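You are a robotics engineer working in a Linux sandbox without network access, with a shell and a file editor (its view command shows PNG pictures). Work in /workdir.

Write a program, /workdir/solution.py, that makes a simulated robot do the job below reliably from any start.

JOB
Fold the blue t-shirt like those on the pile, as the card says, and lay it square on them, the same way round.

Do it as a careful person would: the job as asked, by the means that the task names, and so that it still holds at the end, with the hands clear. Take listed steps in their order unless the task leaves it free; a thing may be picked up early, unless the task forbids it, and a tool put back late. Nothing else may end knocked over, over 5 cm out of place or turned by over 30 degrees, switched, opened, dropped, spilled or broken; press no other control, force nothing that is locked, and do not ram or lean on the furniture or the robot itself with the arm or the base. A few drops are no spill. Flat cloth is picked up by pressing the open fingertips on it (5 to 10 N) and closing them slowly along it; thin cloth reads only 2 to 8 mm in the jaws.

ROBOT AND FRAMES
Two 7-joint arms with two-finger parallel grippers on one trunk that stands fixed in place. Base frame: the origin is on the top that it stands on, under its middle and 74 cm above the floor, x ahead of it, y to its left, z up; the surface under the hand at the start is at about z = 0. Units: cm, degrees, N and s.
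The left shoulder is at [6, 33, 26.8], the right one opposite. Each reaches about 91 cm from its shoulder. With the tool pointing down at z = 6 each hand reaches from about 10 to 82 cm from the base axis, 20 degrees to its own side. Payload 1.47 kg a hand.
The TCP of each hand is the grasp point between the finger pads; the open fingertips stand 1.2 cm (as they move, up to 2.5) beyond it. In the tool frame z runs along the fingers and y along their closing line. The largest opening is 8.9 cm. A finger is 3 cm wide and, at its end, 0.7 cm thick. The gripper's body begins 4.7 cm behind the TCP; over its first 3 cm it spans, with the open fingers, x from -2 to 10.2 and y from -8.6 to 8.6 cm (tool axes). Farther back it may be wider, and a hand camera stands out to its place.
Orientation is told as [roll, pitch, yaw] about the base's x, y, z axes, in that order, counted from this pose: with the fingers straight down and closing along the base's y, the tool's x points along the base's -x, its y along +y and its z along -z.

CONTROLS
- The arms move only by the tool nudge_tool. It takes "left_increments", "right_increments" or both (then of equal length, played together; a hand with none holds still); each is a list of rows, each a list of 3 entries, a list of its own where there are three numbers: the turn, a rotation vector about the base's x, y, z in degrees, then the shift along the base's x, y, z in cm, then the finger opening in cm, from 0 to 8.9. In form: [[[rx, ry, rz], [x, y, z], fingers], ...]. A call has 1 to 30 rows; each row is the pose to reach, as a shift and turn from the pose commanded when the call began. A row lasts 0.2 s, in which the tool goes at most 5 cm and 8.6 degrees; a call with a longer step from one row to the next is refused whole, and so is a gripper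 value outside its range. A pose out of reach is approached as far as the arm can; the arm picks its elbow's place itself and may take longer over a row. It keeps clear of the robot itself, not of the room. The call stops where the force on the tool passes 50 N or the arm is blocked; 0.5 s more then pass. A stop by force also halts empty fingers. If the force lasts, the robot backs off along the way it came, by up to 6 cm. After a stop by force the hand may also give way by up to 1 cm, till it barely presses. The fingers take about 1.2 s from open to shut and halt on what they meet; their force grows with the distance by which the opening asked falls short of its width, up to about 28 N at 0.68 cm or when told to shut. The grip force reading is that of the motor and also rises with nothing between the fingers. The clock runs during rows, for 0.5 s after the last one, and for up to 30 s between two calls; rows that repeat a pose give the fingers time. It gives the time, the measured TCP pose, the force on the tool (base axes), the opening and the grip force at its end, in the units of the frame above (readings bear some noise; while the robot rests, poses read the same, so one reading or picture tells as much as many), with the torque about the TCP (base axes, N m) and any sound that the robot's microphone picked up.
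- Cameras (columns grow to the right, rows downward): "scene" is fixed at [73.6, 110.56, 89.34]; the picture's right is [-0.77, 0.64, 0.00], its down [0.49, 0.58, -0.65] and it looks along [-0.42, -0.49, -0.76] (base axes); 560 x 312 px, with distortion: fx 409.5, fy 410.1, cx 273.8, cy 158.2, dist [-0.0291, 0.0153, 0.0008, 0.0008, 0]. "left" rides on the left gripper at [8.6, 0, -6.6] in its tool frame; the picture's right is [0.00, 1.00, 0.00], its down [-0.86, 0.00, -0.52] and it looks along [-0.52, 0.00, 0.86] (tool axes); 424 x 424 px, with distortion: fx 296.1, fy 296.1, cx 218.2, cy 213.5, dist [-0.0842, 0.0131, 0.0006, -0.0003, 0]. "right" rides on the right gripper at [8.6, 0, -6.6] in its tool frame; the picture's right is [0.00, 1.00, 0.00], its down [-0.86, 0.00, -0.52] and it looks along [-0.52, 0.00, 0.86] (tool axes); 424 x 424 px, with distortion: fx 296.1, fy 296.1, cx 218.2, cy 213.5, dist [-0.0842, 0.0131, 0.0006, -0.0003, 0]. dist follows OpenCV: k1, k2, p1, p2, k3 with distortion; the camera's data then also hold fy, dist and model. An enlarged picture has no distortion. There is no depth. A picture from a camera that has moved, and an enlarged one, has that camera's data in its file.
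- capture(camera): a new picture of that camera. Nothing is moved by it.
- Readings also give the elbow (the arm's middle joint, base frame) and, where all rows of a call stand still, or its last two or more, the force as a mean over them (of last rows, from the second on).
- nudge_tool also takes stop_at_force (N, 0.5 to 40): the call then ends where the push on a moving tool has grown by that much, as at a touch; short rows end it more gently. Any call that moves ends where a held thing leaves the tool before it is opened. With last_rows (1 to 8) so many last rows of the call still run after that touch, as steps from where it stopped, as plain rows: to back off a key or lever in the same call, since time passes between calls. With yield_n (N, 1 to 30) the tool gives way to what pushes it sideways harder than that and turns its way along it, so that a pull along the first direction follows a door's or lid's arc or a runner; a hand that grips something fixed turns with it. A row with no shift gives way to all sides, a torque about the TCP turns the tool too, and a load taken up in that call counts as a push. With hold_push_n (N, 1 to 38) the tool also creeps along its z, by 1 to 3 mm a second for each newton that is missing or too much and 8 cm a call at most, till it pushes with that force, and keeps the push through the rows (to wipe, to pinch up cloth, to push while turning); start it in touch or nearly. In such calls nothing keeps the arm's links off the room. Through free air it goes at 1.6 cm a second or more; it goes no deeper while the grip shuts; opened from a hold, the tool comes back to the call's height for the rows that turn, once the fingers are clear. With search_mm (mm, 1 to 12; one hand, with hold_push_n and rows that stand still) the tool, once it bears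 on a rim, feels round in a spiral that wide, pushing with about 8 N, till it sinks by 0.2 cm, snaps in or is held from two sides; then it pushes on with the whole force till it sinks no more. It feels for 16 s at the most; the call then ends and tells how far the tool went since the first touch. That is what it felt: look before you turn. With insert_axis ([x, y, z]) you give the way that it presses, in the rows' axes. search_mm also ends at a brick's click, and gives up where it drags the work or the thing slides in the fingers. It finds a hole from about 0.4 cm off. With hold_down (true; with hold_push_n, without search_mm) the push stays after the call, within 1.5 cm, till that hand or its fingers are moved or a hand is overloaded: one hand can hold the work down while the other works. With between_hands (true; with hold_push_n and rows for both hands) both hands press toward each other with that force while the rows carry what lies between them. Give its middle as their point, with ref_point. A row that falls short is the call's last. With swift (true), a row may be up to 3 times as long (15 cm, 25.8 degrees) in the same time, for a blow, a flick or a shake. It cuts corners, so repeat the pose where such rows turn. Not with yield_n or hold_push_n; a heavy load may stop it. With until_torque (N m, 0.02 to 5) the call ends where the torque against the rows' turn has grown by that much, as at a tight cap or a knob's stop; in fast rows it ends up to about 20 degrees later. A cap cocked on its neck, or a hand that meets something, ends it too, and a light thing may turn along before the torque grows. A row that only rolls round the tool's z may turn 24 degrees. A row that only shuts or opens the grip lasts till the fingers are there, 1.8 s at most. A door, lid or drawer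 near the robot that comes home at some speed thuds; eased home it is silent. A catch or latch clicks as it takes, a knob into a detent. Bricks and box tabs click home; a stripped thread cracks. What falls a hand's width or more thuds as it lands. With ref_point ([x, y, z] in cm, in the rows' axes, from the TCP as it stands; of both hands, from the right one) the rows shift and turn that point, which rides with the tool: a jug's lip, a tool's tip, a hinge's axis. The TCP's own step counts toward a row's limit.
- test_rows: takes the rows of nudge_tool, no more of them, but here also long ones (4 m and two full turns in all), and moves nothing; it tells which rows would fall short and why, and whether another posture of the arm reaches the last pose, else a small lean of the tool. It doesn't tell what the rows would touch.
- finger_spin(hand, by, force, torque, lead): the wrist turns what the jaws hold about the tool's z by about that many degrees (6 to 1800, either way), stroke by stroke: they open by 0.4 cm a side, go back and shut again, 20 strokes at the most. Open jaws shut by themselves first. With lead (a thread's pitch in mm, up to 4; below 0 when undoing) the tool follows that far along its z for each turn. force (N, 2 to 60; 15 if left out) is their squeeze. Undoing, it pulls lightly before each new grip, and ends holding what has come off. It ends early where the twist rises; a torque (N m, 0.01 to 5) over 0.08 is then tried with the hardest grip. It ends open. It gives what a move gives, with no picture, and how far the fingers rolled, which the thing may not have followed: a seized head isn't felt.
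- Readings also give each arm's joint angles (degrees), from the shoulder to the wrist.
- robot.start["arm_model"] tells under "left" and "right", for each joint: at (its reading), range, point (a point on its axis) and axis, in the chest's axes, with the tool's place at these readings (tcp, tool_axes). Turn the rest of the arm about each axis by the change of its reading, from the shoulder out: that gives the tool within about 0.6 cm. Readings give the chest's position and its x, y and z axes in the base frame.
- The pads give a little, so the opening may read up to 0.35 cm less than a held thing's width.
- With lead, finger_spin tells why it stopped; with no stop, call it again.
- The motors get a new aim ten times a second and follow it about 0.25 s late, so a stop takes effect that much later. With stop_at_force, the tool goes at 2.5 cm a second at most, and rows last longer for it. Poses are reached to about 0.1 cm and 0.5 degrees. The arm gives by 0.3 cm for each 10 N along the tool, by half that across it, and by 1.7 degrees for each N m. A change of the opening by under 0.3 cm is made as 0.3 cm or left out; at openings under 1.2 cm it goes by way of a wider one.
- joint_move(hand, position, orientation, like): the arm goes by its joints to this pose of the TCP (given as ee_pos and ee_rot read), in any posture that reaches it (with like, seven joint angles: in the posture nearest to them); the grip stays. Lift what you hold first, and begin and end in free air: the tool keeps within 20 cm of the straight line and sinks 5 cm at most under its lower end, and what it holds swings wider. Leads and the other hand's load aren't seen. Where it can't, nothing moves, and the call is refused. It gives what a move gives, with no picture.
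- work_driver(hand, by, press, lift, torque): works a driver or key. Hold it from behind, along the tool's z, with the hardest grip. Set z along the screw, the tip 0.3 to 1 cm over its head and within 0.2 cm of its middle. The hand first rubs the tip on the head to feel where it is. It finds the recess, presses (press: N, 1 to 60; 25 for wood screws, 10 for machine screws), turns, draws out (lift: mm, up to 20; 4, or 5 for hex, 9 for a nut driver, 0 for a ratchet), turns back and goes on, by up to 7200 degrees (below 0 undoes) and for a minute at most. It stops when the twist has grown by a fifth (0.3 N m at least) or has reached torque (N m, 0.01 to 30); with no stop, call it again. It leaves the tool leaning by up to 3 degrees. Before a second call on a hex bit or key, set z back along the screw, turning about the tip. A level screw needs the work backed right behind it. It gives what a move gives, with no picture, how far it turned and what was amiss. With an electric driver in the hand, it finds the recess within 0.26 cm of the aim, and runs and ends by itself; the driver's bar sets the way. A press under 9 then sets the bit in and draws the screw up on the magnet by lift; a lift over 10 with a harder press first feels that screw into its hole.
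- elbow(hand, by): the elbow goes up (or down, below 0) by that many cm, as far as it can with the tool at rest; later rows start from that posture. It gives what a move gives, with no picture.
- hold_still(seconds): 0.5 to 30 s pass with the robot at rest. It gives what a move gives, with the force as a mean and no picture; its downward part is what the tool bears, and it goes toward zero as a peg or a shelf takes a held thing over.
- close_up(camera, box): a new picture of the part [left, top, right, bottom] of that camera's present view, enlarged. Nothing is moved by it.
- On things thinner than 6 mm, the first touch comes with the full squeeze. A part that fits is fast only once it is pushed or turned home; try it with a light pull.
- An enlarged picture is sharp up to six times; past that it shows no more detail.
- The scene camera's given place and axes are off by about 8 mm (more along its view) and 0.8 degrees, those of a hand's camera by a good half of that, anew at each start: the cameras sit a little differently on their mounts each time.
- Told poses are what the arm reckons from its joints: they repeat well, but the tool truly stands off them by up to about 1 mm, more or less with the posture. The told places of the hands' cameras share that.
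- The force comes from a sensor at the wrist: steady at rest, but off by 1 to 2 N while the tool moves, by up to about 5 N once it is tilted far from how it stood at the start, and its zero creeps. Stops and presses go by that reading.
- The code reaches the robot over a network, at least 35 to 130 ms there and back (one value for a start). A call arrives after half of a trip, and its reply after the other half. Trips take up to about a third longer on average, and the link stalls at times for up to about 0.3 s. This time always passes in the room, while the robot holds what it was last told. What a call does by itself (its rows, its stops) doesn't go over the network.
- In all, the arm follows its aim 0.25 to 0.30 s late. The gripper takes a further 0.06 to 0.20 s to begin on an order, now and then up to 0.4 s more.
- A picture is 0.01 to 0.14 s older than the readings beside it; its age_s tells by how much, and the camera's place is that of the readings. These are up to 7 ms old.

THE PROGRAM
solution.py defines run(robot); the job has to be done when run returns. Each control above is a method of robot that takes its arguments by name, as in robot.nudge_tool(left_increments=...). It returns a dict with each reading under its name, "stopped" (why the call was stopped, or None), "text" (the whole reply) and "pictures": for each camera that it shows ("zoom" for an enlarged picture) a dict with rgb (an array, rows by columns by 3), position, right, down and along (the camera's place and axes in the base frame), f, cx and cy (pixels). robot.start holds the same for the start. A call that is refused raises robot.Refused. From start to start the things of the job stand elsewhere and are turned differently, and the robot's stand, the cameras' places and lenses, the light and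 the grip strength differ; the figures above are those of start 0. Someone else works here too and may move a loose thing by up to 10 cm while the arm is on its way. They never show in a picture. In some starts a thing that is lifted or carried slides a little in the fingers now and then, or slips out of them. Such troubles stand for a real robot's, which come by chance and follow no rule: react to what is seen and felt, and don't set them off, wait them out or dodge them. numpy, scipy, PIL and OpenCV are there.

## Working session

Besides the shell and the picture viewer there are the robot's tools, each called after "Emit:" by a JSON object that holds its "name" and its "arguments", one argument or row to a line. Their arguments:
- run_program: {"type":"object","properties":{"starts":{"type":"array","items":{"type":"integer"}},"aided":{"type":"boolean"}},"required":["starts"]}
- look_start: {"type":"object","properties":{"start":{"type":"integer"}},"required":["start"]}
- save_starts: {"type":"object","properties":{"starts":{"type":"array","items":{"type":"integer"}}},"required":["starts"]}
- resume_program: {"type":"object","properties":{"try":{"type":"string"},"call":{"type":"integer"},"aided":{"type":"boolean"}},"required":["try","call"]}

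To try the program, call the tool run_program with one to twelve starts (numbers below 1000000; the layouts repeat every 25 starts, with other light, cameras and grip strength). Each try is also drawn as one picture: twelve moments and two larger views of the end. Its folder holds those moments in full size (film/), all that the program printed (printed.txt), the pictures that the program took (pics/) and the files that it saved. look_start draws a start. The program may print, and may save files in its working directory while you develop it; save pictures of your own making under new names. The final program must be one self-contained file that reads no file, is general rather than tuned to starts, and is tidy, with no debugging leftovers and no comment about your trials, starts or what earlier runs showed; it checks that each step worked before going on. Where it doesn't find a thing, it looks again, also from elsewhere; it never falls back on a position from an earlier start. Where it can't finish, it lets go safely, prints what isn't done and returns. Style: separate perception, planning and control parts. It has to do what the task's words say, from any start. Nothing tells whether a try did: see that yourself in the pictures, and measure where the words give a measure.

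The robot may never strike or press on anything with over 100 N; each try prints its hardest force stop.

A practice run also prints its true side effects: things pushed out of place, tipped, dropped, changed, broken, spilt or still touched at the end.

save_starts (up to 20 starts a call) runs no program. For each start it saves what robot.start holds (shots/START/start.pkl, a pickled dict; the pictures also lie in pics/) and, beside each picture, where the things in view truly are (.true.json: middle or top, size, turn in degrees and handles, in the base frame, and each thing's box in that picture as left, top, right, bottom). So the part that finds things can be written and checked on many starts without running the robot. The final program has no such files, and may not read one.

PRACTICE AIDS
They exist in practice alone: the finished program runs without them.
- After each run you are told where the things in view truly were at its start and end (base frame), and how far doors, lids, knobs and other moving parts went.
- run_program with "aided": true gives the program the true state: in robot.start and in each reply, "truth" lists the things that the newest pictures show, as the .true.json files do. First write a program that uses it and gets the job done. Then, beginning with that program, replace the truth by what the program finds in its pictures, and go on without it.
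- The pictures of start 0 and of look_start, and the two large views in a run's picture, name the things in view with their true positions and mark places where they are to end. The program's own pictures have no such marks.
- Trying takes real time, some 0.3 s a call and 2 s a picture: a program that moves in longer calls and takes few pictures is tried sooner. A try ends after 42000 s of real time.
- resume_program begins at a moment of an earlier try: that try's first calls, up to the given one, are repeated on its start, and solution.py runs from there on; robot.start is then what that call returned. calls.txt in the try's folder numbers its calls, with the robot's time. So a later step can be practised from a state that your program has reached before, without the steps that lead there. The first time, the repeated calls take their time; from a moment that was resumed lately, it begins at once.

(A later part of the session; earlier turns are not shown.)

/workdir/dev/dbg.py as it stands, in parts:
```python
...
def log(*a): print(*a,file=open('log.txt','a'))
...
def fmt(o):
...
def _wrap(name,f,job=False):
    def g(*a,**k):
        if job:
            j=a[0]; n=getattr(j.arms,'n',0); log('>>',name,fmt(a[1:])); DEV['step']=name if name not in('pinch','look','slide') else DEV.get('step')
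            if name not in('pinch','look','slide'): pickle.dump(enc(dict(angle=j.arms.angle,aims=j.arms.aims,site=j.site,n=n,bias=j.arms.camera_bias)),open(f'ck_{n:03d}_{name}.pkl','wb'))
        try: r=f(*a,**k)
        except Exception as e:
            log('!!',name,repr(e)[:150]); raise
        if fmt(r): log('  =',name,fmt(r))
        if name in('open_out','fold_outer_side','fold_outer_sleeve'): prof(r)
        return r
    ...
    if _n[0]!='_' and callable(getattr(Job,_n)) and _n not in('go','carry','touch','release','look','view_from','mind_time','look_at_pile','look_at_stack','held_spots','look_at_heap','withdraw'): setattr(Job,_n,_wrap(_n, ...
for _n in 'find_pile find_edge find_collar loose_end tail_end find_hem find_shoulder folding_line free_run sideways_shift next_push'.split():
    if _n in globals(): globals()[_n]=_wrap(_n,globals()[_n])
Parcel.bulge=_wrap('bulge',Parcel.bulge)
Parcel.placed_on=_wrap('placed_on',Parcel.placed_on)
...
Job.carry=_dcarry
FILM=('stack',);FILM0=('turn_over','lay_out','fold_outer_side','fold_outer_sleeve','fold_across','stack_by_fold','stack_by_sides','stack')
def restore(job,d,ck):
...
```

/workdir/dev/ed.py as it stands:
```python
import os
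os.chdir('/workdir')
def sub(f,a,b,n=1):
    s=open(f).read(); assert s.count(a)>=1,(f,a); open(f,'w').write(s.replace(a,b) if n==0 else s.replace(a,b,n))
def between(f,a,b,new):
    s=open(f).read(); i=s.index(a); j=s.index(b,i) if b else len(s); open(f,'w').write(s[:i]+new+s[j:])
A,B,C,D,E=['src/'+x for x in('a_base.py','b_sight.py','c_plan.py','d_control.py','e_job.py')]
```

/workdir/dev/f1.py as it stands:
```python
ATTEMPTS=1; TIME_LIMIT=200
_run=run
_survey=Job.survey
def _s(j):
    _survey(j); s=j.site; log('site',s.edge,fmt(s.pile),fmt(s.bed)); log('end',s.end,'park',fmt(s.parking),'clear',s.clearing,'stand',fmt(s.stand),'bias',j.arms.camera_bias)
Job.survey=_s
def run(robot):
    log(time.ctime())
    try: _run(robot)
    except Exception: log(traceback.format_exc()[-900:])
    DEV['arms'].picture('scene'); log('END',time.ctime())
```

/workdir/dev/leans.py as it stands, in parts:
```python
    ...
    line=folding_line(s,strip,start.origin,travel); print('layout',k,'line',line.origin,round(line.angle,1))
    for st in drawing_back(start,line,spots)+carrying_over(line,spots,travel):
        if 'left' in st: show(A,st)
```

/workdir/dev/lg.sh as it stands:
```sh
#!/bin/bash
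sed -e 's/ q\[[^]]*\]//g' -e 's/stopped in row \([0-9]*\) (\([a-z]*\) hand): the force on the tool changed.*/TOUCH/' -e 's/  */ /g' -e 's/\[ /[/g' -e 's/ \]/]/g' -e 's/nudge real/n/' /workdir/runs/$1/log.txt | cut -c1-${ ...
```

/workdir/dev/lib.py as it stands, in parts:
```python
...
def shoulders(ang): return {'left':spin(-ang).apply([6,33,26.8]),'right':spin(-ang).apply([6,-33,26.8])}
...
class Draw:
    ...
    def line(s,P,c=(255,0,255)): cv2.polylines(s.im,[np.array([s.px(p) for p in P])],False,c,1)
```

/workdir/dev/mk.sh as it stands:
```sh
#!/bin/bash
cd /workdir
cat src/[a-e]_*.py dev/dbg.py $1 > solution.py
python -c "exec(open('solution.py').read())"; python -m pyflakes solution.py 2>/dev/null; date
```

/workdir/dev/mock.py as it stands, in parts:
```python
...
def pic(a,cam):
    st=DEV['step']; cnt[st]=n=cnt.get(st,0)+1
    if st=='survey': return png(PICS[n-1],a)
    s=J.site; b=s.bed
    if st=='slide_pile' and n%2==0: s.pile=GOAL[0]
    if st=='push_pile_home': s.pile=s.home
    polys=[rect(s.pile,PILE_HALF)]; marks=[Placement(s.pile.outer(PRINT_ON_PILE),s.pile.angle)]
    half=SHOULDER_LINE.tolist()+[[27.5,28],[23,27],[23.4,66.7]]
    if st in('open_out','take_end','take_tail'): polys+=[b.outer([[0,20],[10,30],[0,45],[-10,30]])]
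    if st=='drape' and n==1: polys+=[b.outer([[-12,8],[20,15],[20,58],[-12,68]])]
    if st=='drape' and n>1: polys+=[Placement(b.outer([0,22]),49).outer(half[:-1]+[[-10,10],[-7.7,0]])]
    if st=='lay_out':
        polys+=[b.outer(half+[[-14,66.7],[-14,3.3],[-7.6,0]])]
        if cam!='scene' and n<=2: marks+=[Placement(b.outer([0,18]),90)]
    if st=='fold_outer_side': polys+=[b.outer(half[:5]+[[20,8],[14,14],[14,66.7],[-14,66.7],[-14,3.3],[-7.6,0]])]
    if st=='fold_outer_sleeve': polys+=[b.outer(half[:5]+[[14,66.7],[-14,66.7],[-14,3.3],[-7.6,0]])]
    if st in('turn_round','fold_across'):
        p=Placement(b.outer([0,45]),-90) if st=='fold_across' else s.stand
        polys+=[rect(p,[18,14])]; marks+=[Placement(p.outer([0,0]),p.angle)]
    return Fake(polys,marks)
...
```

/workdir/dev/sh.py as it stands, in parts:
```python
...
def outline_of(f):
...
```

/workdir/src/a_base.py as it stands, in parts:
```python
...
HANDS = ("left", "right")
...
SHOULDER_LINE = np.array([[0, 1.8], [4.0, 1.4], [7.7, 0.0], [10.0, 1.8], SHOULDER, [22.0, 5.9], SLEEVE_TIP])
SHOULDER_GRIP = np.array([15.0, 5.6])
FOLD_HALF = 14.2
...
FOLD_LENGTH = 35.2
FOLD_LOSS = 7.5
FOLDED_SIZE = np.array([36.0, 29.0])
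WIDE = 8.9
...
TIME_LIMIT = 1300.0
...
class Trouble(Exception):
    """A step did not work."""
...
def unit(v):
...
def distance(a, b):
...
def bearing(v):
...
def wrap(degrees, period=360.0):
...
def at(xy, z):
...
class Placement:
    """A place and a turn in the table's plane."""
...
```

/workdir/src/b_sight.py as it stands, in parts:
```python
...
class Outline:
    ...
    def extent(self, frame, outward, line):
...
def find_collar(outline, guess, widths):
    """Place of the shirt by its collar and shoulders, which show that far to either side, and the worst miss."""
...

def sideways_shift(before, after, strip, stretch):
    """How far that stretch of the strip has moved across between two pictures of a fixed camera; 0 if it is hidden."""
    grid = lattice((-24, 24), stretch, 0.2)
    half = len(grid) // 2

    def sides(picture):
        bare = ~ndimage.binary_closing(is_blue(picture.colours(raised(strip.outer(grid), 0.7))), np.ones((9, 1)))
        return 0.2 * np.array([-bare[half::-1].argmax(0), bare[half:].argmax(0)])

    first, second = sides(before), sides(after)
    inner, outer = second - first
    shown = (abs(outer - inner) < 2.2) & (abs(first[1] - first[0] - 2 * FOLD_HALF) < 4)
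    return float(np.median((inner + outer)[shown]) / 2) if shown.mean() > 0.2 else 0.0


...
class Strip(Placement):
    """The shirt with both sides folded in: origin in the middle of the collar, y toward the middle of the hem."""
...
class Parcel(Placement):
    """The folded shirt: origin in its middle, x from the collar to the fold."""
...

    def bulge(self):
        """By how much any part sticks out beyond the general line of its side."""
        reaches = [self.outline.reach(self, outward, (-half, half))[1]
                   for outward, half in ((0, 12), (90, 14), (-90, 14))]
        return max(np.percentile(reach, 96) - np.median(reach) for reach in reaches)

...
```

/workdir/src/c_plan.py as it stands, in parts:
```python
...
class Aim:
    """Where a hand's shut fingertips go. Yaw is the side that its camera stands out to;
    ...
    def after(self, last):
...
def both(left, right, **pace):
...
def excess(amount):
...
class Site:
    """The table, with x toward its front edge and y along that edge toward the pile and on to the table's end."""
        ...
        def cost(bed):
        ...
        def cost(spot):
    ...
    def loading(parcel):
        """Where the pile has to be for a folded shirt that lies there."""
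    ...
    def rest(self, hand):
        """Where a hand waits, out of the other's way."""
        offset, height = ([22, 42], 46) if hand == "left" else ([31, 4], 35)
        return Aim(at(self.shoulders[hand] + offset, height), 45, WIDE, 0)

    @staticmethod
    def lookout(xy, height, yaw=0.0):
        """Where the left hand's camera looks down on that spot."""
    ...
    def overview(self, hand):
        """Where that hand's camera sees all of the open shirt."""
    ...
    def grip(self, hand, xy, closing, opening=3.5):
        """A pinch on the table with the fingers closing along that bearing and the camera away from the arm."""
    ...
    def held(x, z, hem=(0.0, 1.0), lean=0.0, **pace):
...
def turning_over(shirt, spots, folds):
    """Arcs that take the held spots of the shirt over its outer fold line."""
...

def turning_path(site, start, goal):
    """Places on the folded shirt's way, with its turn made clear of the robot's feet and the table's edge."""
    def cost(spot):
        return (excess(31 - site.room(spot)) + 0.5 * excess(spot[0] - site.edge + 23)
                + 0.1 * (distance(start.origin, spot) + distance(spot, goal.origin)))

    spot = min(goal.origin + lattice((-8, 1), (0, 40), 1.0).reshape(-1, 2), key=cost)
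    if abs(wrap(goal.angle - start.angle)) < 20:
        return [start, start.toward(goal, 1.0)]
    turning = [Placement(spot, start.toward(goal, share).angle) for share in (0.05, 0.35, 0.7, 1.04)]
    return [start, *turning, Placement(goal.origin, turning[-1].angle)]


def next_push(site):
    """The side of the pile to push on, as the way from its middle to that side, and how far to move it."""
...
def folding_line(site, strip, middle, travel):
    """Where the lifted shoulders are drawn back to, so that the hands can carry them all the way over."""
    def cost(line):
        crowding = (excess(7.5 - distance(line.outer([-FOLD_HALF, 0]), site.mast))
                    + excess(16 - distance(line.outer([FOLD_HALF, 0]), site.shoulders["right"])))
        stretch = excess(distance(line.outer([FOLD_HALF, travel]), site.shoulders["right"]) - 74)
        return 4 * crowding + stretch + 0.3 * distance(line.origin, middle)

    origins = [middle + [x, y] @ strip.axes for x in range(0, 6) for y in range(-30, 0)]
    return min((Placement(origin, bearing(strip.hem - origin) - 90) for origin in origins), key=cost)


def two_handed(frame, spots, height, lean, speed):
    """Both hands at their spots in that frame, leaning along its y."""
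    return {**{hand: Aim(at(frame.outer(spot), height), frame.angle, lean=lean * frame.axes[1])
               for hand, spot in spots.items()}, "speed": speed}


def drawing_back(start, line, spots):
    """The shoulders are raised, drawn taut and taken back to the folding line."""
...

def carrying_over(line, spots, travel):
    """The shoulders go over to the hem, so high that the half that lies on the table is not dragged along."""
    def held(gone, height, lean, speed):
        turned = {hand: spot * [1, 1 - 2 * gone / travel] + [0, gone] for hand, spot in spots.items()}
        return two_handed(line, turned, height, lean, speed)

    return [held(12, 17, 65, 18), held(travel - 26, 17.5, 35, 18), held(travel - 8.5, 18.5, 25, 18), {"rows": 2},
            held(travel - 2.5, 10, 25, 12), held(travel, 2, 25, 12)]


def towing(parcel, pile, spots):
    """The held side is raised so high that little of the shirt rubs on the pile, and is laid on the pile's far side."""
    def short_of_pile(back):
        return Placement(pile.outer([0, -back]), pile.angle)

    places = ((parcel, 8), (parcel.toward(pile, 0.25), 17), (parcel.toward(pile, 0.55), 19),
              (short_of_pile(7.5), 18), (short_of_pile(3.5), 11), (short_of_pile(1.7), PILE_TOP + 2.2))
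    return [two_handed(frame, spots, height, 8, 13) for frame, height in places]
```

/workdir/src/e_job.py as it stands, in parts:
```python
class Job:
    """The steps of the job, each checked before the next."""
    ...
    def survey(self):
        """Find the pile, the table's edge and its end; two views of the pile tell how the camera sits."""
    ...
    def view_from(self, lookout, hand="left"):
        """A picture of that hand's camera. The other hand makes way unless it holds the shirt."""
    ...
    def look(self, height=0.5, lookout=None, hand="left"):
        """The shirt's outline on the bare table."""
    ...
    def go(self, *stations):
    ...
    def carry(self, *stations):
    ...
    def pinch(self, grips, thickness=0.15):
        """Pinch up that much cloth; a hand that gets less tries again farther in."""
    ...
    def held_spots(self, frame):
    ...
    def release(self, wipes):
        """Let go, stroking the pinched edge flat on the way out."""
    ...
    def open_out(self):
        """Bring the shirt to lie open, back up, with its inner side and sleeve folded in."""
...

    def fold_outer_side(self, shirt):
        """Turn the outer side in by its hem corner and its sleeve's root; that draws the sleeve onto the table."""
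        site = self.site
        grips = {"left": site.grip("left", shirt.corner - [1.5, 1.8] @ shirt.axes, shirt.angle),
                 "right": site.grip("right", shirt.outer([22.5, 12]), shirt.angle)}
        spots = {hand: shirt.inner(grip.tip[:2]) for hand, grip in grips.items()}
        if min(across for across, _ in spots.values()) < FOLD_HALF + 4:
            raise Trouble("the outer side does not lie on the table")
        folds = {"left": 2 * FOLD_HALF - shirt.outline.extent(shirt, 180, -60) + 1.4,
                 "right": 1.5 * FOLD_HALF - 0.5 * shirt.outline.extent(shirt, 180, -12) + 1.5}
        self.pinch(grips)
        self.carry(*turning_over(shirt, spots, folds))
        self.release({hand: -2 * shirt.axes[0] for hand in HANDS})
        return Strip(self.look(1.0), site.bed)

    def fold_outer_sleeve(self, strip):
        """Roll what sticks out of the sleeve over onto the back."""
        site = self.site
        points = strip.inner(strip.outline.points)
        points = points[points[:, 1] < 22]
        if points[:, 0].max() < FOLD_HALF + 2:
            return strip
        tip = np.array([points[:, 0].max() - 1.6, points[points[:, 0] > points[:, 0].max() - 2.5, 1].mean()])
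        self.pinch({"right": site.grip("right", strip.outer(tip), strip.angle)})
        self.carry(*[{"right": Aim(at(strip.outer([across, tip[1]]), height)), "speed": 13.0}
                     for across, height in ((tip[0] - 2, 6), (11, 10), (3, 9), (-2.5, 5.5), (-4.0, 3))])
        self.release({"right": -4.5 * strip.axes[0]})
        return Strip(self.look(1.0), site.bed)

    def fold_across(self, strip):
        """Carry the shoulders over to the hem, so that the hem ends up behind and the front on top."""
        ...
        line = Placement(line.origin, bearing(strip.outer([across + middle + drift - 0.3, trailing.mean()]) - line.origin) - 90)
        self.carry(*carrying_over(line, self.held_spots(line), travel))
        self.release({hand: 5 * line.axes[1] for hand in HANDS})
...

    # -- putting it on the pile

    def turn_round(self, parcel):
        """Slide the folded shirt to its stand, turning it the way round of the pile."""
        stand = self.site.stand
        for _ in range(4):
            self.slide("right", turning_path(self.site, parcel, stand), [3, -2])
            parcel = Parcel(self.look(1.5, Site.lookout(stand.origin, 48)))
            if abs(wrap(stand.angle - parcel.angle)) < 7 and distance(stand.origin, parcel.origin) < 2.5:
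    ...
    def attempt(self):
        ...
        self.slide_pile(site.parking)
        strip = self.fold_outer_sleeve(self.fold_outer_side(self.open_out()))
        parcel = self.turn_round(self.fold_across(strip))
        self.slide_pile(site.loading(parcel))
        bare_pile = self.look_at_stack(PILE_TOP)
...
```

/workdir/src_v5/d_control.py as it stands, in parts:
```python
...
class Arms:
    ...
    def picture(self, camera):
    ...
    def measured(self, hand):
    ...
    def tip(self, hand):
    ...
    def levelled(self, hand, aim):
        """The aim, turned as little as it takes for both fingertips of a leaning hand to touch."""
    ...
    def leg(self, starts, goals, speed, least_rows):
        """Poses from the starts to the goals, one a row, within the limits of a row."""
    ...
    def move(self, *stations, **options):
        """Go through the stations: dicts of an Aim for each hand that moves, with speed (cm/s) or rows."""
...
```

```bash
cd /workdir; rm -rf src_v6; cp -r src src_v6; cat > /tmp/x.py <<'EOF'
from ed import *
between(E,'    def fold_outer_side(self, shirt):','    def fold_across(self, strip):','''    def fold_outer_side(self, shirt):
        """Turn the outer side in by its hem corner and its sleeve's root; that draws the sleeve onto the table.

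        The left hand keeps the hem corner in place till the sleeve is folded in as well."""
        site = self.site
        grips = {"left": site.grip("left", shirt.corner - [1.7, 1.8] @ shirt.axes, shirt.angle),
                 "right": site.grip("right", shirt.outer([22.5, 12]), shirt.angle)}
        if min(shirt.inner(grip.tip[:2])[0] for grip in grips.values()) < FOLD_HALF + 4:
            raise Trouble("the outer side does not lie on the table")
        folds = {"left": 2 * FOLD_HALF - shirt.outline.extent(shirt, 180, -60) + 1.1,
                 "right": 1.5 * FOLD_HALF - 0.5 * shirt.outline.extent(shirt, 180, -12) + 1.5}
        self.pinch(grips)
        self.carry(*turning_over(shirt, self.held_spots(shirt), folds))
        self.release({"right": -2 * shirt.axes[0]})
        self.fold_outer_sleeve(shirt)
        self.release({"left": -2.5 * shirt.axes[0]})
        return Strip(self.look(1.0), site.bed)

    def fold_outer_sleeve(self, shirt):
        """Roll what sticks out of the sleeve over onto the back."""
        site = self.site
        outline = self.look(1.0, hand="right")
        shirt = Placement(find_collar(outline, site.bed, (-10, 9))[0].origin, shirt.angle)
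        reach, down = find_sleeve_tip(outline, shirt, site.edge)
        if reach > FOLD_HALF + 2:
            self.pinch({"right": site.grip("right", shirt.outer([reach - 1.6, down]), shirt.angle)})
            self.carry(*rolling_over(shirt, self.held_spots(shirt)["right"], reach))
            self.release({"right": -4.5 * shirt.axes[0]})

''')
sub(E,'''        strip = self.fold_outer_sleeve(self.fold_outer_side(self.open_out()))
        parcel = self.turn_round(self.fold_across(strip))
''','''        self.fold_across(self.fold_outer_side(self.open_out()))
        parcel = self.turn_round(self.finish_parcel())
''')
between(E,'''        self.carry(*carrying_over(line, self.held_spots(line), travel))''','    # -- putting it on the pile','''        self.carry(*carrying_over(site, line, self.held_spots(line), travel))
        self.release({hand: 5 * line.axes[1] for hand in HANDS})

    def finish_parcel(self):
        """Stroke the collar out if it still lies turned back, and measure the folded shirt."""
        parcel = Parcel(self.look(1.5))
        for height in (1.9, 1.3):
            if not parcel.shows_collar():
                self.go(*stroking_collar(parcel, height))
                parcel = Parcel(self.look(1.5))
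        if not parcel.shows_collar() or abs(parcel.size - FOLDED_SIZE).max() > 2.2 or parcel.bulge() > 1.4:
            raise Trouble("the shirt is not folded neatly and to size")
        return parcel

''')
sub(B,'''def sideways_shift(''','''def find_sleeve_tip(outline, shirt, edge):
    """How far out and down the outer sleeve's tip lies. A square corner that overhangs the edge is told by its width."""
    points = shirt.inner(outline.points)
    points = points[points[:, 1] < 24]
    reach = points[:, 0].max()
    cap = points[points[:, 0] > reach - 3.0, 1]
    overhangs = shirt.outer([reach, cap.mean()])[0] > edge + 0.5
    return reach + overhangs * np.clip(np.ptp(cap) / 2 - 3.0, 0, 3), cap.mean()


def sideways_shift(''')
sub(B,'''    def bulge(self):''','''    def shows_collar(self):
        """Whether both points of the collar lie as far from the chest print as on a flat shirt."""
        chest = Placement(self.outer(self.mark.origin), self.angle + self.mark.angle)
        return min(self.outline.reach(chest, 180, span)[1].max() for span in ((-9, -5), (5, 9))) > PRINT_DEPTH - 2.5

    def bulge(self):''')
sub(A,'SHOULDER_GRIP =','PRINT_DEPTH = 19.5\nSHOULDER_GRIP =')
sub(C,'''def turning_path(''','''def rolling_over(shirt, spot, tip):
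    """A low arc that takes the sleeve, held at that spot short of its tip, over the outer fold line."""
    across, down = spot
    end = tip - across - 5.3
    return [{"right": Aim(at(shirt.outer([across + share * (end - across), down]), height)), "speed": 13.0}
            for share, height in ((0.08, 6), (0.4, 10), (0.72, 9), (0.94, 5.5), (1.0, 3))]


def turning_path(''')
between(C,'''    def cost(line):
        crowding''','def two_handed','''    def cost(line):
        inner, outer = line.outer([[-FOLD_HALF, 0], [FOLD_HALF, 0]])
        left, right = site.shoulders["left"], site.shoulders["right"]
        onward = travel * line.axes[1]
        crowding = (excess(7.5 - distance(inner, site.mast)) + excess(14 - distance(inner, right))
                    + excess(16 - distance(outer, right)))
        strain = excess(distance(outer + onward, right) - 74) + excess(20.5 - distance(inner + onward, left))
        return 4 * crowding + strain + 0.3 * distance(line.origin, middle)

    origins = [middle + [x, y] @ strip.axes for x in range(0, 6) for y in range(-32, 0)]
    return min((Placement(origin, bearing(strip.hem - origin) - 90) for origin in origins), key=cost)


''')
sub(C,'def carrying_over(line, spots, travel):','def carrying_over(site, line, spots, travel):')
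between(C,'''    return [held(12, 17, 65, 18)''','def towing','''    landing = 25 if line.inner(site.shoulders["left"])[1] < travel else 8
    return [held(12, 17, 65, 18), held(travel - 26, 17.5, 35, 18), held(travel - 8.5, 18.5, landing, 18), {"rows": 2},
            held(travel - 2.5, 10, landing, 12), held(travel, 2, landing, 12)]


def stroking_collar(parcel, height):
    """Two fingertips side by side brush from the chest out over the collar."""
    def aim(beyond, z):
        return {"left": Aim(at(parcel.outer(parcel.mark.origin - [beyond, 0]), z), parcel.angle + 180, 6.5, 0)}

    return [aim(5, 12), aim(5, 5), *[{**aim(beyond, height), "speed": 9.0} for beyond in (8, 20)], aim(21, 12)]


''')
EOF
cd dev; PYTHONPATH=. python /tmp/x.py; sed -i 's/carrying_over(line/carrying_over(s,line/' leans.py; python leans.py 23 11 0 | cut -c1-170; python leans.py 13 1 10 | grep layout; cat sh.py
```

```text
layout 23 line [ 36.6 -36. ] 3.5
l [ 18.9 -10.    5. ] lean [ 0. 10.] w [19. -5. 32.] r [ 44.6 -10.    5. ] lean [ 0. 10.] w [45. -5. 32.] gap 16.7 wrists 25.6
l [ 19.4 -12.7  15. ] lean [-0. 45.] w [19.  7. 34.] r [ 45.1 -12.5  15. ] lean [-0. 45.] w [45.  7. 34.] gap 16.7 wrists 25.6
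l [ 24.  -36.8  17. ] lean [-3. 45.] w [ 23. -18.  36.] r [ 49.6 -35.2  17. ] lean [-3. 45.] w [ 48. -16.  36.] gap 16.7 wrists 25.6
l [ 23.6 -24.8  17. ] lean [-4. 65.] w [22. -0. 28.] r [ 48.4 -23.2  17. ] lean [-4. 65.] w [47.  1. 28.] gap 15.9 wrists 24.9
l [22.6 -8.9 17.5] lean [-2. 35.] w [22.  7. 40.] r [47.5 -7.4 17.5] lean [-2. 35.] w [46.  8. 40.] gap 15.9 wrists 24.9
l [21.5  8.6 18.5] lean [-0.  8.] w [21. 12. 45.] r [46.4 10.1 18.5] lean [-0.  8.] w [46. 14. 45.] gap 15.9 wrists 24.9
l [21.2 14.5 10. ] lean [3. 4.] w [23. 16. 37.] r [46.  16.1 10. ] lean [-0.  8.] w [46. 20. 37.] gap 15.4 wrists 23.5
l [21. 17.  2.] lean [10. -3.] w [26. 16. 29.] r [45.9 18.6  2. ] lean [-0.  8.] w [46. 22. 29.] gap 14.5 wrists 21.1
layout 11 line [ 33.1 -37.9] 2.7
l [16.4 -7.9  5. ] lean [ 0. 10.] w [16. -3. 32.] r [42.1 -7.9  5. ] lean [ 0. 10.] w [42. -3. 32.] gap 16.7 wrists 25.6
l [ 16.8 -11.   15. ] lean [-0. 45.] w [17.  8. 34.] r [ 42.5 -10.8  15. ] lean [-0. 45.] w [42.  8. 34.] gap 16.7 wrists 25.6
l [ 20.4 -38.5  17. ] lean [-2. 45.] w [ 20. -19.  36.] r [ 46.1 -37.3  17. ] lean [-2. 45.] w [ 45. -18.  36.] gap 16.7 wrists 25.6
l [ 20.2 -26.5  17. ] lean [-3. 65.] w [19. -2. 28.] r [ 45.1 -25.3  17. ] lean [-3. 65.] w [44. -1. 28.] gap 15.9 wrists 24.9
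l [ 19.5 -10.6  17.5] lean [-2. 35.] w [19.  5. 40.] r [44.4 -9.4 17.5] lean [-2. 35.] w [44.  6. 40.] gap 15.9 wrists 24.9
l [18.7  6.9 18.5] lean [-0.  8.] w [19. 11. 45.] r [43.6  8.  18.5] lean [-0.  8.] w [43. 12. 45.] gap 15.9 wrists 24.9
l [18.4 12.9 10. ] lean [3. 2.] w [20. 14. 37.] r [43.3 14.  10. ] lean [-0.  8.] w [43. 18. 37.] gap 15.4 wrists 23.6
l [18.3 15.4  2. ] lean [ 9. -6.] w [23. 13. 29.] r [43.2 16.5  2. ] lean [-0.  8.] w [43. 20. 29.] gap 14.6 wrists 21.8
layout 0 line [ 40.1 -30.5] 2.2
l [24.4 -8.5  5. ] lean [ 0. 10.] w [24. -4. 32.] r [50.1 -8.5  5. ] lean [ 0. 10.] w [50. -4. 32.] gap 16.7 wrists 25.6
l [ 24.7 -10.7  15. ] lean [-0. 45.] w [25.  8. 34.] r [ 50.4 -10.6  15. ] lean [-0. 45.] w [50.  9. 34.] gap 16.7 wrists 25.6
l [ 27.4 -31.   17. ] lean [-2. 45.] w [ 27. -12.  36.] r [ 53.1 -30.   17. ] lean [-2. 45.] w [ 52. -11.  36.] gap 16.7 wrists 25.6
l [ 27.3 -19.   17. ] lean [-3. 65.] w [26.  6. 28.] r [ 52.2 -18.   17. ] lean [-3. 65.] w [51.  7. 28.] gap 15.9 wrists 24.9
l [26.7 -3.1 17.5] lean [-1. 35.] w [26. 12. 40.] r [51.6 -2.1 17.5] lean [-1. 35.] w [51. 13. 40.] gap 15.9 wrists 24.9
l [26.  14.4 18.5] lean [-0.  8.] w [26. 18. 45.] r [50.9 15.4 18.5] lean [-3.  5.] w [50. 18. 46.] gap 15.6 wrists 23.8
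l [25.8 20.4 10. ] lean [3. 6.] w [27. 23. 37.] r [50.7 21.4 10. ] lean [-6.  1.] w [48. 22. 37.] gap 14.4 wrists 20.6
l [25.7 22.9  2. ] lean [10.  3.] w [31. 24. 29.] r [50.6 23.8  2. ] lean [-7. -1.] w [47. 24. 29.] gap 13.2 wrists 16.7
layout 13 line [11.4  5.9] 0.0
layout 1 line [19.8  0. ] 2.6
layout 10 line [19.3  0.6] 0.0
from lib import *
import types
def outline_of(f):
    z=np.load(f); v=object.__new__(TopView); v.rgb=z['rgb'].astype(np.float32); h,w=v.rgb.shape[:2]
    v.xy=lattice((0,h*.25),(0,w*.25),.25)+z['o']; v.rgb=balanced(v.rgb); return v.cloth(),z['P']
if __name__=='__main__':
  ims=[];names=[]
  for f in [x for g in sys.argv[1:] for x in sorted(glob.glob('/workdir/runs/'+g+'/top_*drape.npz'))]:
    o,P=outline_of(f); c=max(o.corners(),key=lambda c:c.origin[0]-0.1*c.width); tip=c.origin
    seam = SLEEVE_TIP - SHOULDER
    ring = tip + np.linalg.norm(seam) * heading(np.arange(-75.0, -135.0, -0.5)).T
    turn = Placement([0, 0], bearing(tip - ring[(o.depth(ring) > 0).argmax()]) - bearing(seam))
    s = Placement(tip - turn.outer(SLEEVE_TIP), turn.angle)
    marks = np.concatenate([along(SHOULDER_LINE[:2])[::-1] * [-1, 1], along(SHOULDER_LINE)])
    d=o.depth(s.outer(marks)); print(f[14:],round(s.angle),round(c.width),d.min().round(1),d.max().round(1),'neck',s.inner(P[4,:2]),'tB',s.inner(P[2,:2]),bool(find_shoulder(o,tip)),bool(find_hem(o,o.view.xy[-1,0,0]-24)))
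    if not find_hem(o,o.view.xy[-1,0,0]-24):
        y=o.view.xy[0,0,1]; D=Draw(o.view,(y+21,y+111),1.5); D.outline(o); D.line(s.outer(marks)); D.dot(s.outer(SHOULDER_GRIP)); ims.append(D.im); names.append(f[14:-4])
  mont(ims,3,'/workdir/v/a.png',names)
```

```bash
cd /workdir; sed -i 's/return 4 \* crowding + strain + 0.3 \* distance(line.origin, middle)/return 4 * crowding + strain + 0.3 * abs(line.origin - middle).sum()/' src/c_plan.py; cd dev; python leans.py 23 11 0 13 1 10 | grep layout; cat > /tmp/y.py <<'EOF'
from sh import *
for f in sorted(glob.glob('/workdir/runs/02[6-9]*/top_*')):
    if re.search('fold_across|turn_round',f):
        try:
            o,P=outline_of(f); p=Parcel(o); chest=Placement(p.outer(p.mark.origin),p.angle+p.mark.angle)
            print(f[14:],p.size,round(p.bulge(),1),[o.reach(chest,180,s)[1].max() for s in((-9,-5),(5,9))],p.shows_collar(),p.mark.origin,round(p.mark.angle,1))
        except Exception as e: print(f,e)
    if 'outer_side' in f:
        o,P=outline_of(f); m=re.search(r'site (\S+) .*> <\[ *(\S+) +(\S+?) *\]',open(os.path.dirname(f)+'/log.txt').read()); e=float(m.group(1)); bed=Placement([float(m.group(2)),float(m.group(3))],0)
        s=Placement(find_collar(o,bed,(-10,9))[0].origin,0); print(f[14:],np.array(find_sleeve_tip(o,s,e)),s.inner(P[2,:2]),e-s.origin[0])
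EOF
PYTHONPATH=. python /tmp/y.py
```

```text
layout 23 line [ 33.6 -37. ] 1.4
layout 11 line [ 33.1 -37.9] 2.7
layout 0 line [ 37.1 -32.5] 0.0
layout 13 line [11.4  5.9] 0.0
layout 1 line [19.8  0. ] 2.6
layout 10 line [19.3  0.6] 0.0Traceback (most recent call last):
  File "/tmp/y.py", line 1, in <module>
    from sh import *
  File "/workdir/dev/sh.py", line 1, in <module>
    from lib import *
  File "/workdir/dev/lib.py", line 2, in <module>
    for _f in sorted(glob.glob('/workdir/src/[a-e]_*.py')): exec(compile(open(_f).read(),_f,'exec'))
                                                            ~~~~^^^^^^^^^^^^^^^^^^^^^^^^^^^^^^^^^^^^
  File "/workdir/src/a_base.py", line 2, in <module>
    import cv2
ModuleNotFoundError: No module named 'cv2'
```

```bash
cd /workdir/dev; PYTHONPATH=.:$PYTHONPATH python /tmp/y.py
```

```text
026_start13/top_111_turn_round.npz [37.9 32.1] 0.5 [np.float64(19.25), np.float64(18.5)] True [0.9 0.5] 7.5
026_start13/top_118_turn_round.npz [37.1 32.8] 0.8 [np.float64(18.75), np.float64(18.5)] True [0.5 0.5] 5.0
028_start10/top_089_fold_outer_side.npz [25.9 17.2] [23.5 14.3] 22.750642229358636
028_start10/top_113_turn_round.npz [35.3 29.6] 0.8 [np.float64(18.25), np.float64(17.75)] True [0.6 1. ] -5.0
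028_start10/top_123_turn_round.npz [35.6 29.6] 0.6 [np.float64(17.75), np.float64(18.25)] True [0.5 0.8] -3.0
028_start21/top_087_fold_outer_side.npz [22.7 15.8] [21.2 12.2] 25.195045693162122
028_start21/top_112_turn_round.npz [35.9 29.4] 0.5 [np.float64(19.25), np.float64(18.75)] True [ 1.  -0.5] -3.0
028_start21/top_121_turn_round.npz [36.  29.7] 0.2 [np.float64(19.0), np.float64(19.0)] True [ 1.1 -0.4] -2.0
028_start21/top_127_turn_round.npz [36.  30.1] 0.9 [np.float64(19.0), np.float64(18.75)] True [ 1.1 -0.2] -0.5
029_start26/top_098_fold_outer_side.npz [22.9 15.6] [21.5 12.4] 25.64900550203848
029_start26/top_118_fold_across.npz [36.2 31.8] 0.5 [np.float64(18.5), np.float64(19.25)] True [ 0.6 -0.7] 1.5
029_start40/top_093_fold_outer_side.npz [27.1 17.1] [24.6 12.8] 22.856363620468713
029_start48/top_094_fold_outer_side.npz [21.9 16.7] [19.8 14.3] 24.89680909832874
029_start56/top_089_fold_outer_side.npz [23.9 16. ] [22.5 11.4] 26.146803341854145
029_start56/top_108_fold_across.npz [33.8 31.6] 0.5 [np.float64(14.5), np.float64(13.75)] False [-0.6 -0.7] 0.5
```

```bash
cd /workdir; sed -i 's/PRINT_DEPTH = 19.5/PRINT_DEPTH = 19.0/' src/a_base.py; cat > dev/k1.py <<'EOF'
def run(robot):
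    j=Job(robot); log(time.ctime()); j.survey(); s=j.site; a=j.arms; log('site',s.edge,fmt(s.pile),fmt(s.bed),'stand',fmt(s.stand))
    def up(st,z=8.5):
        return {k:(Aim(at(v.tip,max(v.tip[2],z))).after(v) if k in HANDS and v.tip is not None else v) for k,v in st.items()}
    def mv(name,*sts):
        log('--',name)
        try: a.move(*[up(x) for x in sts])
        except Trouble as e: log(e)
    def test(name,st):
        aims={h:st[h].after(a.aims[h]) for h in HANDS if h in st}
        rows=a.leg({h:a.aims[h] for h in aims},aims,12,1); o={h:a.measured(h) for h in aims}
        inc={h+'_increments':[[(r[h][1]*o[h][1].inv()).as_rotvec(degrees=True).tolist(),(r[h][0]-o[h][0]).tolist(),float(r[h][2])] for r in rows] for h in aims}
        log('TEST',name,robot.test_rows(**inc)['text'][:250].replace('\n',' '))
    def rest(): j.view_from(s.overview('left'))
    try:
        rest()
        strip=Placement(s.bed.origin+[1,0],0); strip.hem=strip.outer([0,59.5])
        spots=both(np.array([-12.3,0]),np.array([12.6,0])); start=Placement(strip.outer([0,4.5]),0); travel=2*(FOLD_LENGTH-4.5)-FOLD_LOSS
        line=folding_line(s,strip,start.origin,travel)
        mv('approach',{h:Aim(at(start.outer(p),14),0,3.8,0) for h,p in spots.items()})
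        mv('back',*drawing_back(start,line,spots)); a.picture('scene')
        co=carrying_over(s,line,spots,travel); mv('over',*co); a.picture('scene'); test('land',co[-1]); test('wipe',{h:Aim(co[-1][h].tip+[0,5,0]) for h in HANDS})
        mv('wipe',{h:Aim(co[-1][h].tip+[0,5,0]) for h in HANDS},{h:Aim(co[-1][h].tip+[0,5,12]) for h in HANDS})
        rest()
        parcel=Placement(line.outer([0,travel+4.5-18]),-90); parcel.mark=Placement([1,0],0)
        mv('stroke',*stroking_collar(parcel,2)); rest()
        path=turning_path(s,parcel,s.stand); log(fmt(path))
        g=a.levelled('right',Aim(at(parcel.outer([3,-2]),0),parcel.angle+90,WIDE,0)); mv('to slide',{'right':g})
        for p in path:
            mv('slide',{'right':Aim(at(p.outer([3,-2]),0),g.yaw+p.angle-parcel.angle)})
        j.view_from(Site.lookout(s.stand.origin,48))
        parcel=s.stand; pile=s.loading(parcel)
        sp={'left':np.array([-8.7,12.5]),'right':np.array([15.4,12.5])}
        gr={h:a.levelled(h,Aim(at(parcel.outer(p),0.8),parcel.angle,4.5,8*parcel.axes[1])) for h,p in sp.items()}
        mv('stack grip',gr); test('stack grip',gr); mv('tow',*towing(parcel,pile,sp)); a.picture('scene'); 
        mv('up',{h:Aim(a.aims[h].tip+[0,1.5,12]) for h in HANDS})
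        j.view_from(Site.lookout(pile.origin,52))
        s.pile=pile
        for i in range(3):
            if distance(s.pile.origin,s.home.origin)<2.8: break
            side,shift=next_push(s); behind=unit(side); st=s.pile.origin+side+4.7*behind; en=st-4*behind+shift
            mv('push',{"left": Aim(at(st, 16), 45 + wrap(bearing(side) - 45, 180), WIDE, 15 * behind)}); test('low',{'left':Aim(at(st,-.5))})
            mv('mid',{'left':Aim(at((st+en)/2,8.5))}); test('low',{'left':Aim(at((st+en)/2,-.5))})
            mv('end',{'left':Aim(at(en,8.5))}); test('low',{'left':Aim(at(en,-.5))})
            s.pile=Placement(s.pile.origin+shift,s.pile.angle)
    except Exception: log(traceback.format_exc()[-900:])
    log('END',time.ctime())
EOF
dev/mk.sh dev/k1.py
```

```text
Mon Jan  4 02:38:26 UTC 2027
```

Emit:
{"name": "run_program", "arguments": {
  "starts": [11,0],
  "aided": true
}}

```text
start 11: the program ran to its end; ended at 103 s after 54 calls; force stops 0; side effects: none; picture: runs/030_start11/film.png
truly, at the start (base frame, cm): blue t-shirt middle [31.3, 28.4, 4.3], its own corners (two of the hem, then the upper outer ends) [[35.0, 29.0, 0.3], [38.7, 25.1, 0.2], [25.9, 21.5, 0.1], [24.2, 39.8, 0.1]], the middle of its top edge [31.4, 28.9, 0.9], 13% lying open; folded blue t-shirt middle [28.7, 64.9, 2.9], turned 90.0 degrees; folded blue t-shirt middle [27.0, 65.7, 0.9], turned 87.0 degrees
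truly, at the end (base frame, cm): blue t-shirt middle [31.6, 29.4, 4.0], its own corners (two of the hem, then the upper outer ends) [[35.0, 29.1, 0.4], [38.8, 25.3, 0.2], [25.9, 21.5, 0.1], [24.3, 40.3, 0.1]], the middle of its top edge [31.4, 29.0, 0.8], 13% lying open; folded blue t-shirt middle [28.7, 64.9, 2.9], turned 90.0 degrees; folded blue t-shirt middle [27.0, 65.7, 0.9], turned 87.0 degrees

start 0: the program ran to its end; ended at 96 s after 49 calls; force stops 0; side effects: none; picture: runs/030_start0/film.png
truly, at the start (base frame, cm): blue t-shirt middle [33.4, 38.8, 4.3], its own corners (two of the hem, then the upper outer ends) [[37.2, 39.0, 0.3], [40.5, 34.8, 0.2], [27.5, 32.5, 0.1], [27.4, 50.9, 0.1]], the middle of its top edge [33.6, 39.3, 0.9], 13% lying open; folded blue t-shirt middle [39.8, 71.0, 2.9], turned 85.0 degrees; folded blue t-shirt middle [38.2, 72.4, 0.9], turned 83.0 degrees
truly, at the end (base frame, cm): blue t-shirt middle [33.6, 41.4, 3.9], its own corners (two of the hem, then the upper outer ends) [[37.2, 39.2, 0.4], [40.7, 35.0, 0.2], [27.5, 32.5, 0.1], [27.7, 51.7, 0.1]], the middle of its top edge [33.6, 39.5, 0.9], 14% lying open; folded blue t-shirt middle [39.8, 71.0, 2.9], turned 85.0 degrees; folded blue t-shirt middle [38.2, 72.4, 0.9], turned 83.0 degrees
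```

```bash
cd /workdir; for r in 030_start11 030_start0; do dev/lg.sh $r 330 | sed -n '/-- approach/,$p' | sed 's/ F\[[^]]*\] o[0-9.]*//g' | grep -v 'pic \|joint'; done
```

```text
-- approach
#11 n 2 t=21.4 | l [17.3 -8.4 14.] | r [42.2 -8.4 13.9] 
-- back
#12 n 3 t=27.0 | l [20.9 -38. 17.] | r [46.5 -36.9 17.1] 
-- over
#14 n 4 t=33.0 | l [18.8 15.8 8.5] | r [43.7 17. 8.4] 
TEST land every row is in reach
TEST wipe every row is in reach
-- wipe
#16 n 1 t=34.6 | l [18.7 20.9 14.1] | r [43.6 22. 14.] 
#17 n 3 t=38.2 | l [31.1 27. 56.] | r [36.8 -29. 35.] 
-- stroke
#20 n 9 t=48.8 | l [31.6 18.4 8.5] 
#21 n 12 t=50.0 | l [31.6 22.9 12.] 
#22 n 34 t=55.0 | l [31.2 27. 56.] | r [36.9 -29. 35.] 
(<[31.7 2.9] -90.0 > <[28.6 -5.] -85.5 > <[28.6 -5.] -58.5 > <[28.6 -5.] -27.0 > <[28.6 -5.] 3.6 > <[33.6 -19.] 3.6 >)
-- to slide
#24 n 2 t=58.5 | r [29.7 -0.1 8.5] 
-- slide
#25 n 1 t=60.0 | r [29.6 -0. 8.4] 
-- slide
#26 n 1 t=61.1 | r [26.9 -8.2 8.6] 
-- slide
#27 n 1 t=62.5 | r [28.5 -8.6 8.5] 
-- slide
#28 n 1 t=63.9 | r [30.4 -8.2 8.5] 
-- slide
#29 n 1 t=65.3 | r [31.7 -6.7 8.5] 
-- slide
#30 n 1 t=66.9 | r [36.7 -20.9 8.6] 
#31 n 2 t=69.8 | l [33.4 -16.8 48.4] | r [36.8 -29. 35.] left hand out of reach, approached as far as the arm can: row 11 (row 11: the arm would meet the other arm; short by 2.2 cm and 3.0 degrees)
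-- stack grip
#34 n 2 t=75.8 | l [24.9 -6.5 8.5] | r [49.1 -6.6 8.5] 
TEST stack grip every row is in reach
-- tow
#35 n 12 t=80.7 | l [24.9 27.3 8.5] | r [49.1 27.4 8.6] 
-- up
#37 n 15 t=82.1 | l [24.9 28.7 20.6] | r [49. 28.7 20.5] 
#38 n 7 t=86.3 | l [33.6 16.5 51.9] | r [36.9 -28.8 34.9] 
 = next_push ([-0. -14.3] [0. 48.6])
-- push
#40 n 3 t=91.0 | l [33.6 -2.5 16.1] 
TEST low every row is in reach
-- mid
#41 n 6 t=93.2 | l [33.6 23.8 8.5] 
TEST low every row is in reach
-- end
#42 n 25 t=95.9 | l [33.7 50. 8.5] 
TEST low every row is in reach
 = next_push ([18.3 0.] [-4.5 -0.])
-- push
#43 n 4 t=100.2 | l [56.6 65.1 16.1] 
TEST low every row is in reach
-- mid
#44 n 1 t=101.5 | l [52.3 65. 8.4] 
TEST low every row is in reach
-- end
#45 n 1 t=102.5 | l [48.2 65.1 8.5] 
TEST low every row is in reach
END Mon Jan 4 02:42:05 2027
-- approach
#11 n 2 t=22.1 | l [24.8 -8.5 14.] | r [49.7 -8.5 14.] 
-- back
#12 n 3 t=26.5 | l [24.5 -32.6 17.] | r [50.1 -32.5 17.1] 
-- over
#14 n 4 t=32.7 | l [24.7 21.4 8.5] | r [49.6 21.4 8.5] 
TEST land every row is in reach
TEST wipe every row is in reach
-- wipe
#16 n 1 t=34.3 | l [24.7 26.4 13.9] | r [49.7 26.4 13.9] 
#17 n 3 t=38.5 | l [41.1 26.9 56.] | r [36.8 -28.9 35.] 
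-- stroke
#20 n 4 t=49.0 | l [37. 23.6 8.5] 
#21 n 1 t=50.2 | l [37. 28. 12.] 
#22 n 4 t=56.0 | l [41.1 27. 56.] | r [36.8 -29.1 35.] 
(<[37.1 7.9] -90.0 > <[37.6 5.] -85.5 > <[37.6 5.] -58.5 > <[37.6 5.] -27.0 > <[37.6 5.] 3.6 > <[41.6 -20.] 3.6 >)
-- to slide
#24 n 2 t=59.5 | r [35.1 4.8 8.6] 
-- slide
#25 n 1 t=61.1 | r [35. 5. 8.5] 
-- slide
#26 n 1 t=61.9 | r [35.8 1.8 8.4] 
-- slide
#27 n 1 t=63.3 | r [37.5 1.4 8.5] 
-- slide
#28 n 1 t=64.7 | r [39.3 1.9 8.5] 
-- slide
#29 n 1 t=66.1 | r [40.8 3.1 8.4] 
-- slide
#30 n 1 t=67.9 | r [44.6 -21.8 8.6] 
#31 n 2 t=71.0 | l [41.5 -17.5 48.5] | r [36.9 -28.9 35.] left hand out of reach, approached as far as the arm can: row 11 (row 11: the arm would meet the other arm; short by 2.5 cm and 3.0 degrees)
-- stack grip
#34 n 1 t=74.2 | l [41.1 -17. 46.4] | r [37.1 -28.7 34.7] right hand out of reach, approached as far as the arm can: row 1 (row 1: the arm would meet the other arm; short by 1.5 cm and 2.0 degrees)
TEST stack grip right hand would fall short: row 1, 2, 3, 4, 5, 6, 7 (row 1: the arm would meet the other arm; short by 2.3 cm and 44.0 degrees; no clear posture reaches the last pose from here; it does with the tool turned by [11.0, -10.0, 1.0] degrees about the ba
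-- tow
#35 n 1 t=75.6 | l [41. -16.9 46.] | r [37.1 -28.8 34.7] right hand out of reach, approached as far as the arm can: row 1 (row 1: the arm would meet the other arm; short by 0.4 cm and 6.0 degrees)
#36 n 8 t=80.2 | l [32.9 26.2 8.5] | r [57. 26.3 8.5] 
-- up
#38 n 21 t=82.0 | l [32.8 27.8 20.5] | r [57. 27.8 20.5] 
#39 n 6 t=86.6 | l [41.6 15.5 52.] | r [36.9 -28.9 35.] 
 = next_push ([-0. -14.3] [-1.3 55.5])
-- push
#41 n 3 t=91.3 | l [41.5 -3.5 16.1] 
TEST low every row is in reach
-- mid
#42 n 1 t=93.3 | l [40.8 26.3 8.4] 
TEST low every row is in reach
-- end
#43 n 20 t=95.5 | l [40.3 56. 8.5] 
TEST low every row is in reach
END Mon Jan 4 02:41:04 2027
```

```bash
cd /workdir; cat > /tmp/x.py <<'EOF'
from ed import *
sub(C,'''        offset, height = ([22, 42], 46) if hand == "left" else ([31, 4], 35)
        return Aim(at(self.shoulders[hand] + offset, height), 45, WIDE, 0)
''','''        x, y = self.shoulders[hand]
        tip = [x + 22, y + 42, 46] if hand == "left" else [x + 31, min(y + 4, self.stand.origin[1] - 26), 35]
        return Aim(tip, 45, WIDE, 0)
''')
sub(E,'''        stand = self.site.stand
        for _ in range(4):
''','''        stand = self.site.stand
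        for _ in range(4):
            self.go({"left": self.site.overview("left")})
''')
sub('dev/f1.py','ATTEMPTS=1; TIME_LIMIT=200','ATTEMPTS=2; TIME_LIMIT=600')
sub('dev/dbg.py',"('open_out','fold_outer_side','fold_outer_sleeve'): prof","('open_out','fold_outer_side'): prof")
sub('dev/dbg.py',"sideways_shift next_push","sideways_shift next_push find_sleeve_tip")
sub('dev/dbg.py',"Parcel.bulge=","_pi=Parcel.__init__\ndef _dpi(p,o): _pi(p,o); log('  parcel',fmt(p),'mark',fmt(p.mark),'collar',p.shows_collar())\nParcel.__init__=_dpi\nParcel.bulge=")
sub('dev/mock.py',"if st=='fold_outer_side':","if st=='fold_outer_sleeve' and n==1:")
sub('dev/mock.py',"if st=='fold_outer_sleeve': polys","if st=='fold_outer_sleeve' and n>1: polys")
sub('dev/mock.py',"'fold_across'","'finish_parcel'",0)
EOF
cd dev; PYTHONPATH=. python /tmp/x.py; cd ..; dev/mk.sh dev/f1.py; python dev/mock.py 23; grep -v '^#' /tmp/mock/log.txt | cut -c1-150 | sed -n '/fold_outer_side/,$p' | head -70
```

```text
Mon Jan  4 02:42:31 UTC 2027
>> fold_outer_side (<[ 30.2 -13.9] 0.2 >)
>> pinch (l:Aim([51.6 50.7  0. ] y90) r:Aim([52.7 -1.8  0. ] y90))
>> fold_outer_sleeve (<[ 30.2 -13.9] 0.2 >)
  = find_collar (<[ 30.5 -13.9] 1.8 > 0.6)
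  = find_sleeve_tip (19.6 8.5)
>> pinch (r:Aim([48.4 -5.3  0. ] y90))
  = find_collar (<[ 30.5 -13.9] 1.8 > 0.6)
  = fold_outer_side <[ 30.5 -13.9] 0.2 >
  frame <[ 30.5 -13.9] 0.2 > miss 0.6 len 66.625 corner 
  inner [14.2 14.2 14.2 14.  14.  13.8 13.8 13.8 13.8 13.8]
  outer [13.2 13.2 13.5 13.8 13.8 13.8 13.8 13.8 13.8 13.8]
  width [27.5 27.5 27.8 27.8 27.8 27.5 27.5 27.5 27.5 27.5]
>> fold_across (<[ 30.5 -13.9] 0.2 >)
>> pinch (l:Aim([18.1 -9.3  0. ] y0) r:Aim([42.1 -9.3  0. ] y0) 0.2)
  = folding_line <[ 33.2 -37.3] 2.0 >
  = sideways_shift 0.0
>> finish_parcel ()
  parcel <[30.3 31.1] -89.5 [36.  27.9]> mark <[-0.1 -0. ] -0.5 > collar True
  = bulge 0.2
  = finish_parcel <[30.3 31.1] -89.5 [36.  27.9]>
>> turn_round (<[30.3 31.1] -89.5 [36.  27.9]>)
>> slide (right (<[30.3 31.1] -89.5 [36.  27.9]> <[32.8 14. ] -84.9 > <[32.8 14. ] -57.1 > <[32.8 14. ] -24.8 > <[32.8 14. ] 6.7 > <[ 37.8 -20. ] 6.7 
  parcel <[ 37.8 -20. ] 3.2 [36. 28.]> mark <[-0.  0.] 0.0 > collar True
  = turn_round <[ 37.8 -20. ] 3.2 [36. 28.]>
>> slide_pile (<[35.8 15.4] 3.2 >)
  = find_pile <[35.9 73.7] -0.0 >
>> slide (left (<[35.9 73.7] -0.0 > <[35.8 15.4] 3.2 >) (-0.5 -3))
  = find_pile <[35.8 15.4] 3.3 >
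>> stack (<[ 37.8 -20. ] 3.2 [36. 28.]>)
>> pinch (l:Aim([28.7 -8.4  0.8] y3) r:Aim([52.5 -7.1  0.8] y3) 0.7)
>> check_stack (<[ 37.8 -20. ] 3.2 [36. 28.]> )
  = placed_on <[36.  15.3] 3.2 >
  = find_pile <[35.8 15.4] 3.4 >
>> tidy_up ()
>> push_pile_home ()
  = next_push ([  0.8 -14.3] [-1.2 32.3])
  = find_pile <[34.6 47.7] 4.1 >
END Mon Jan  4 02:42:33 2027
```

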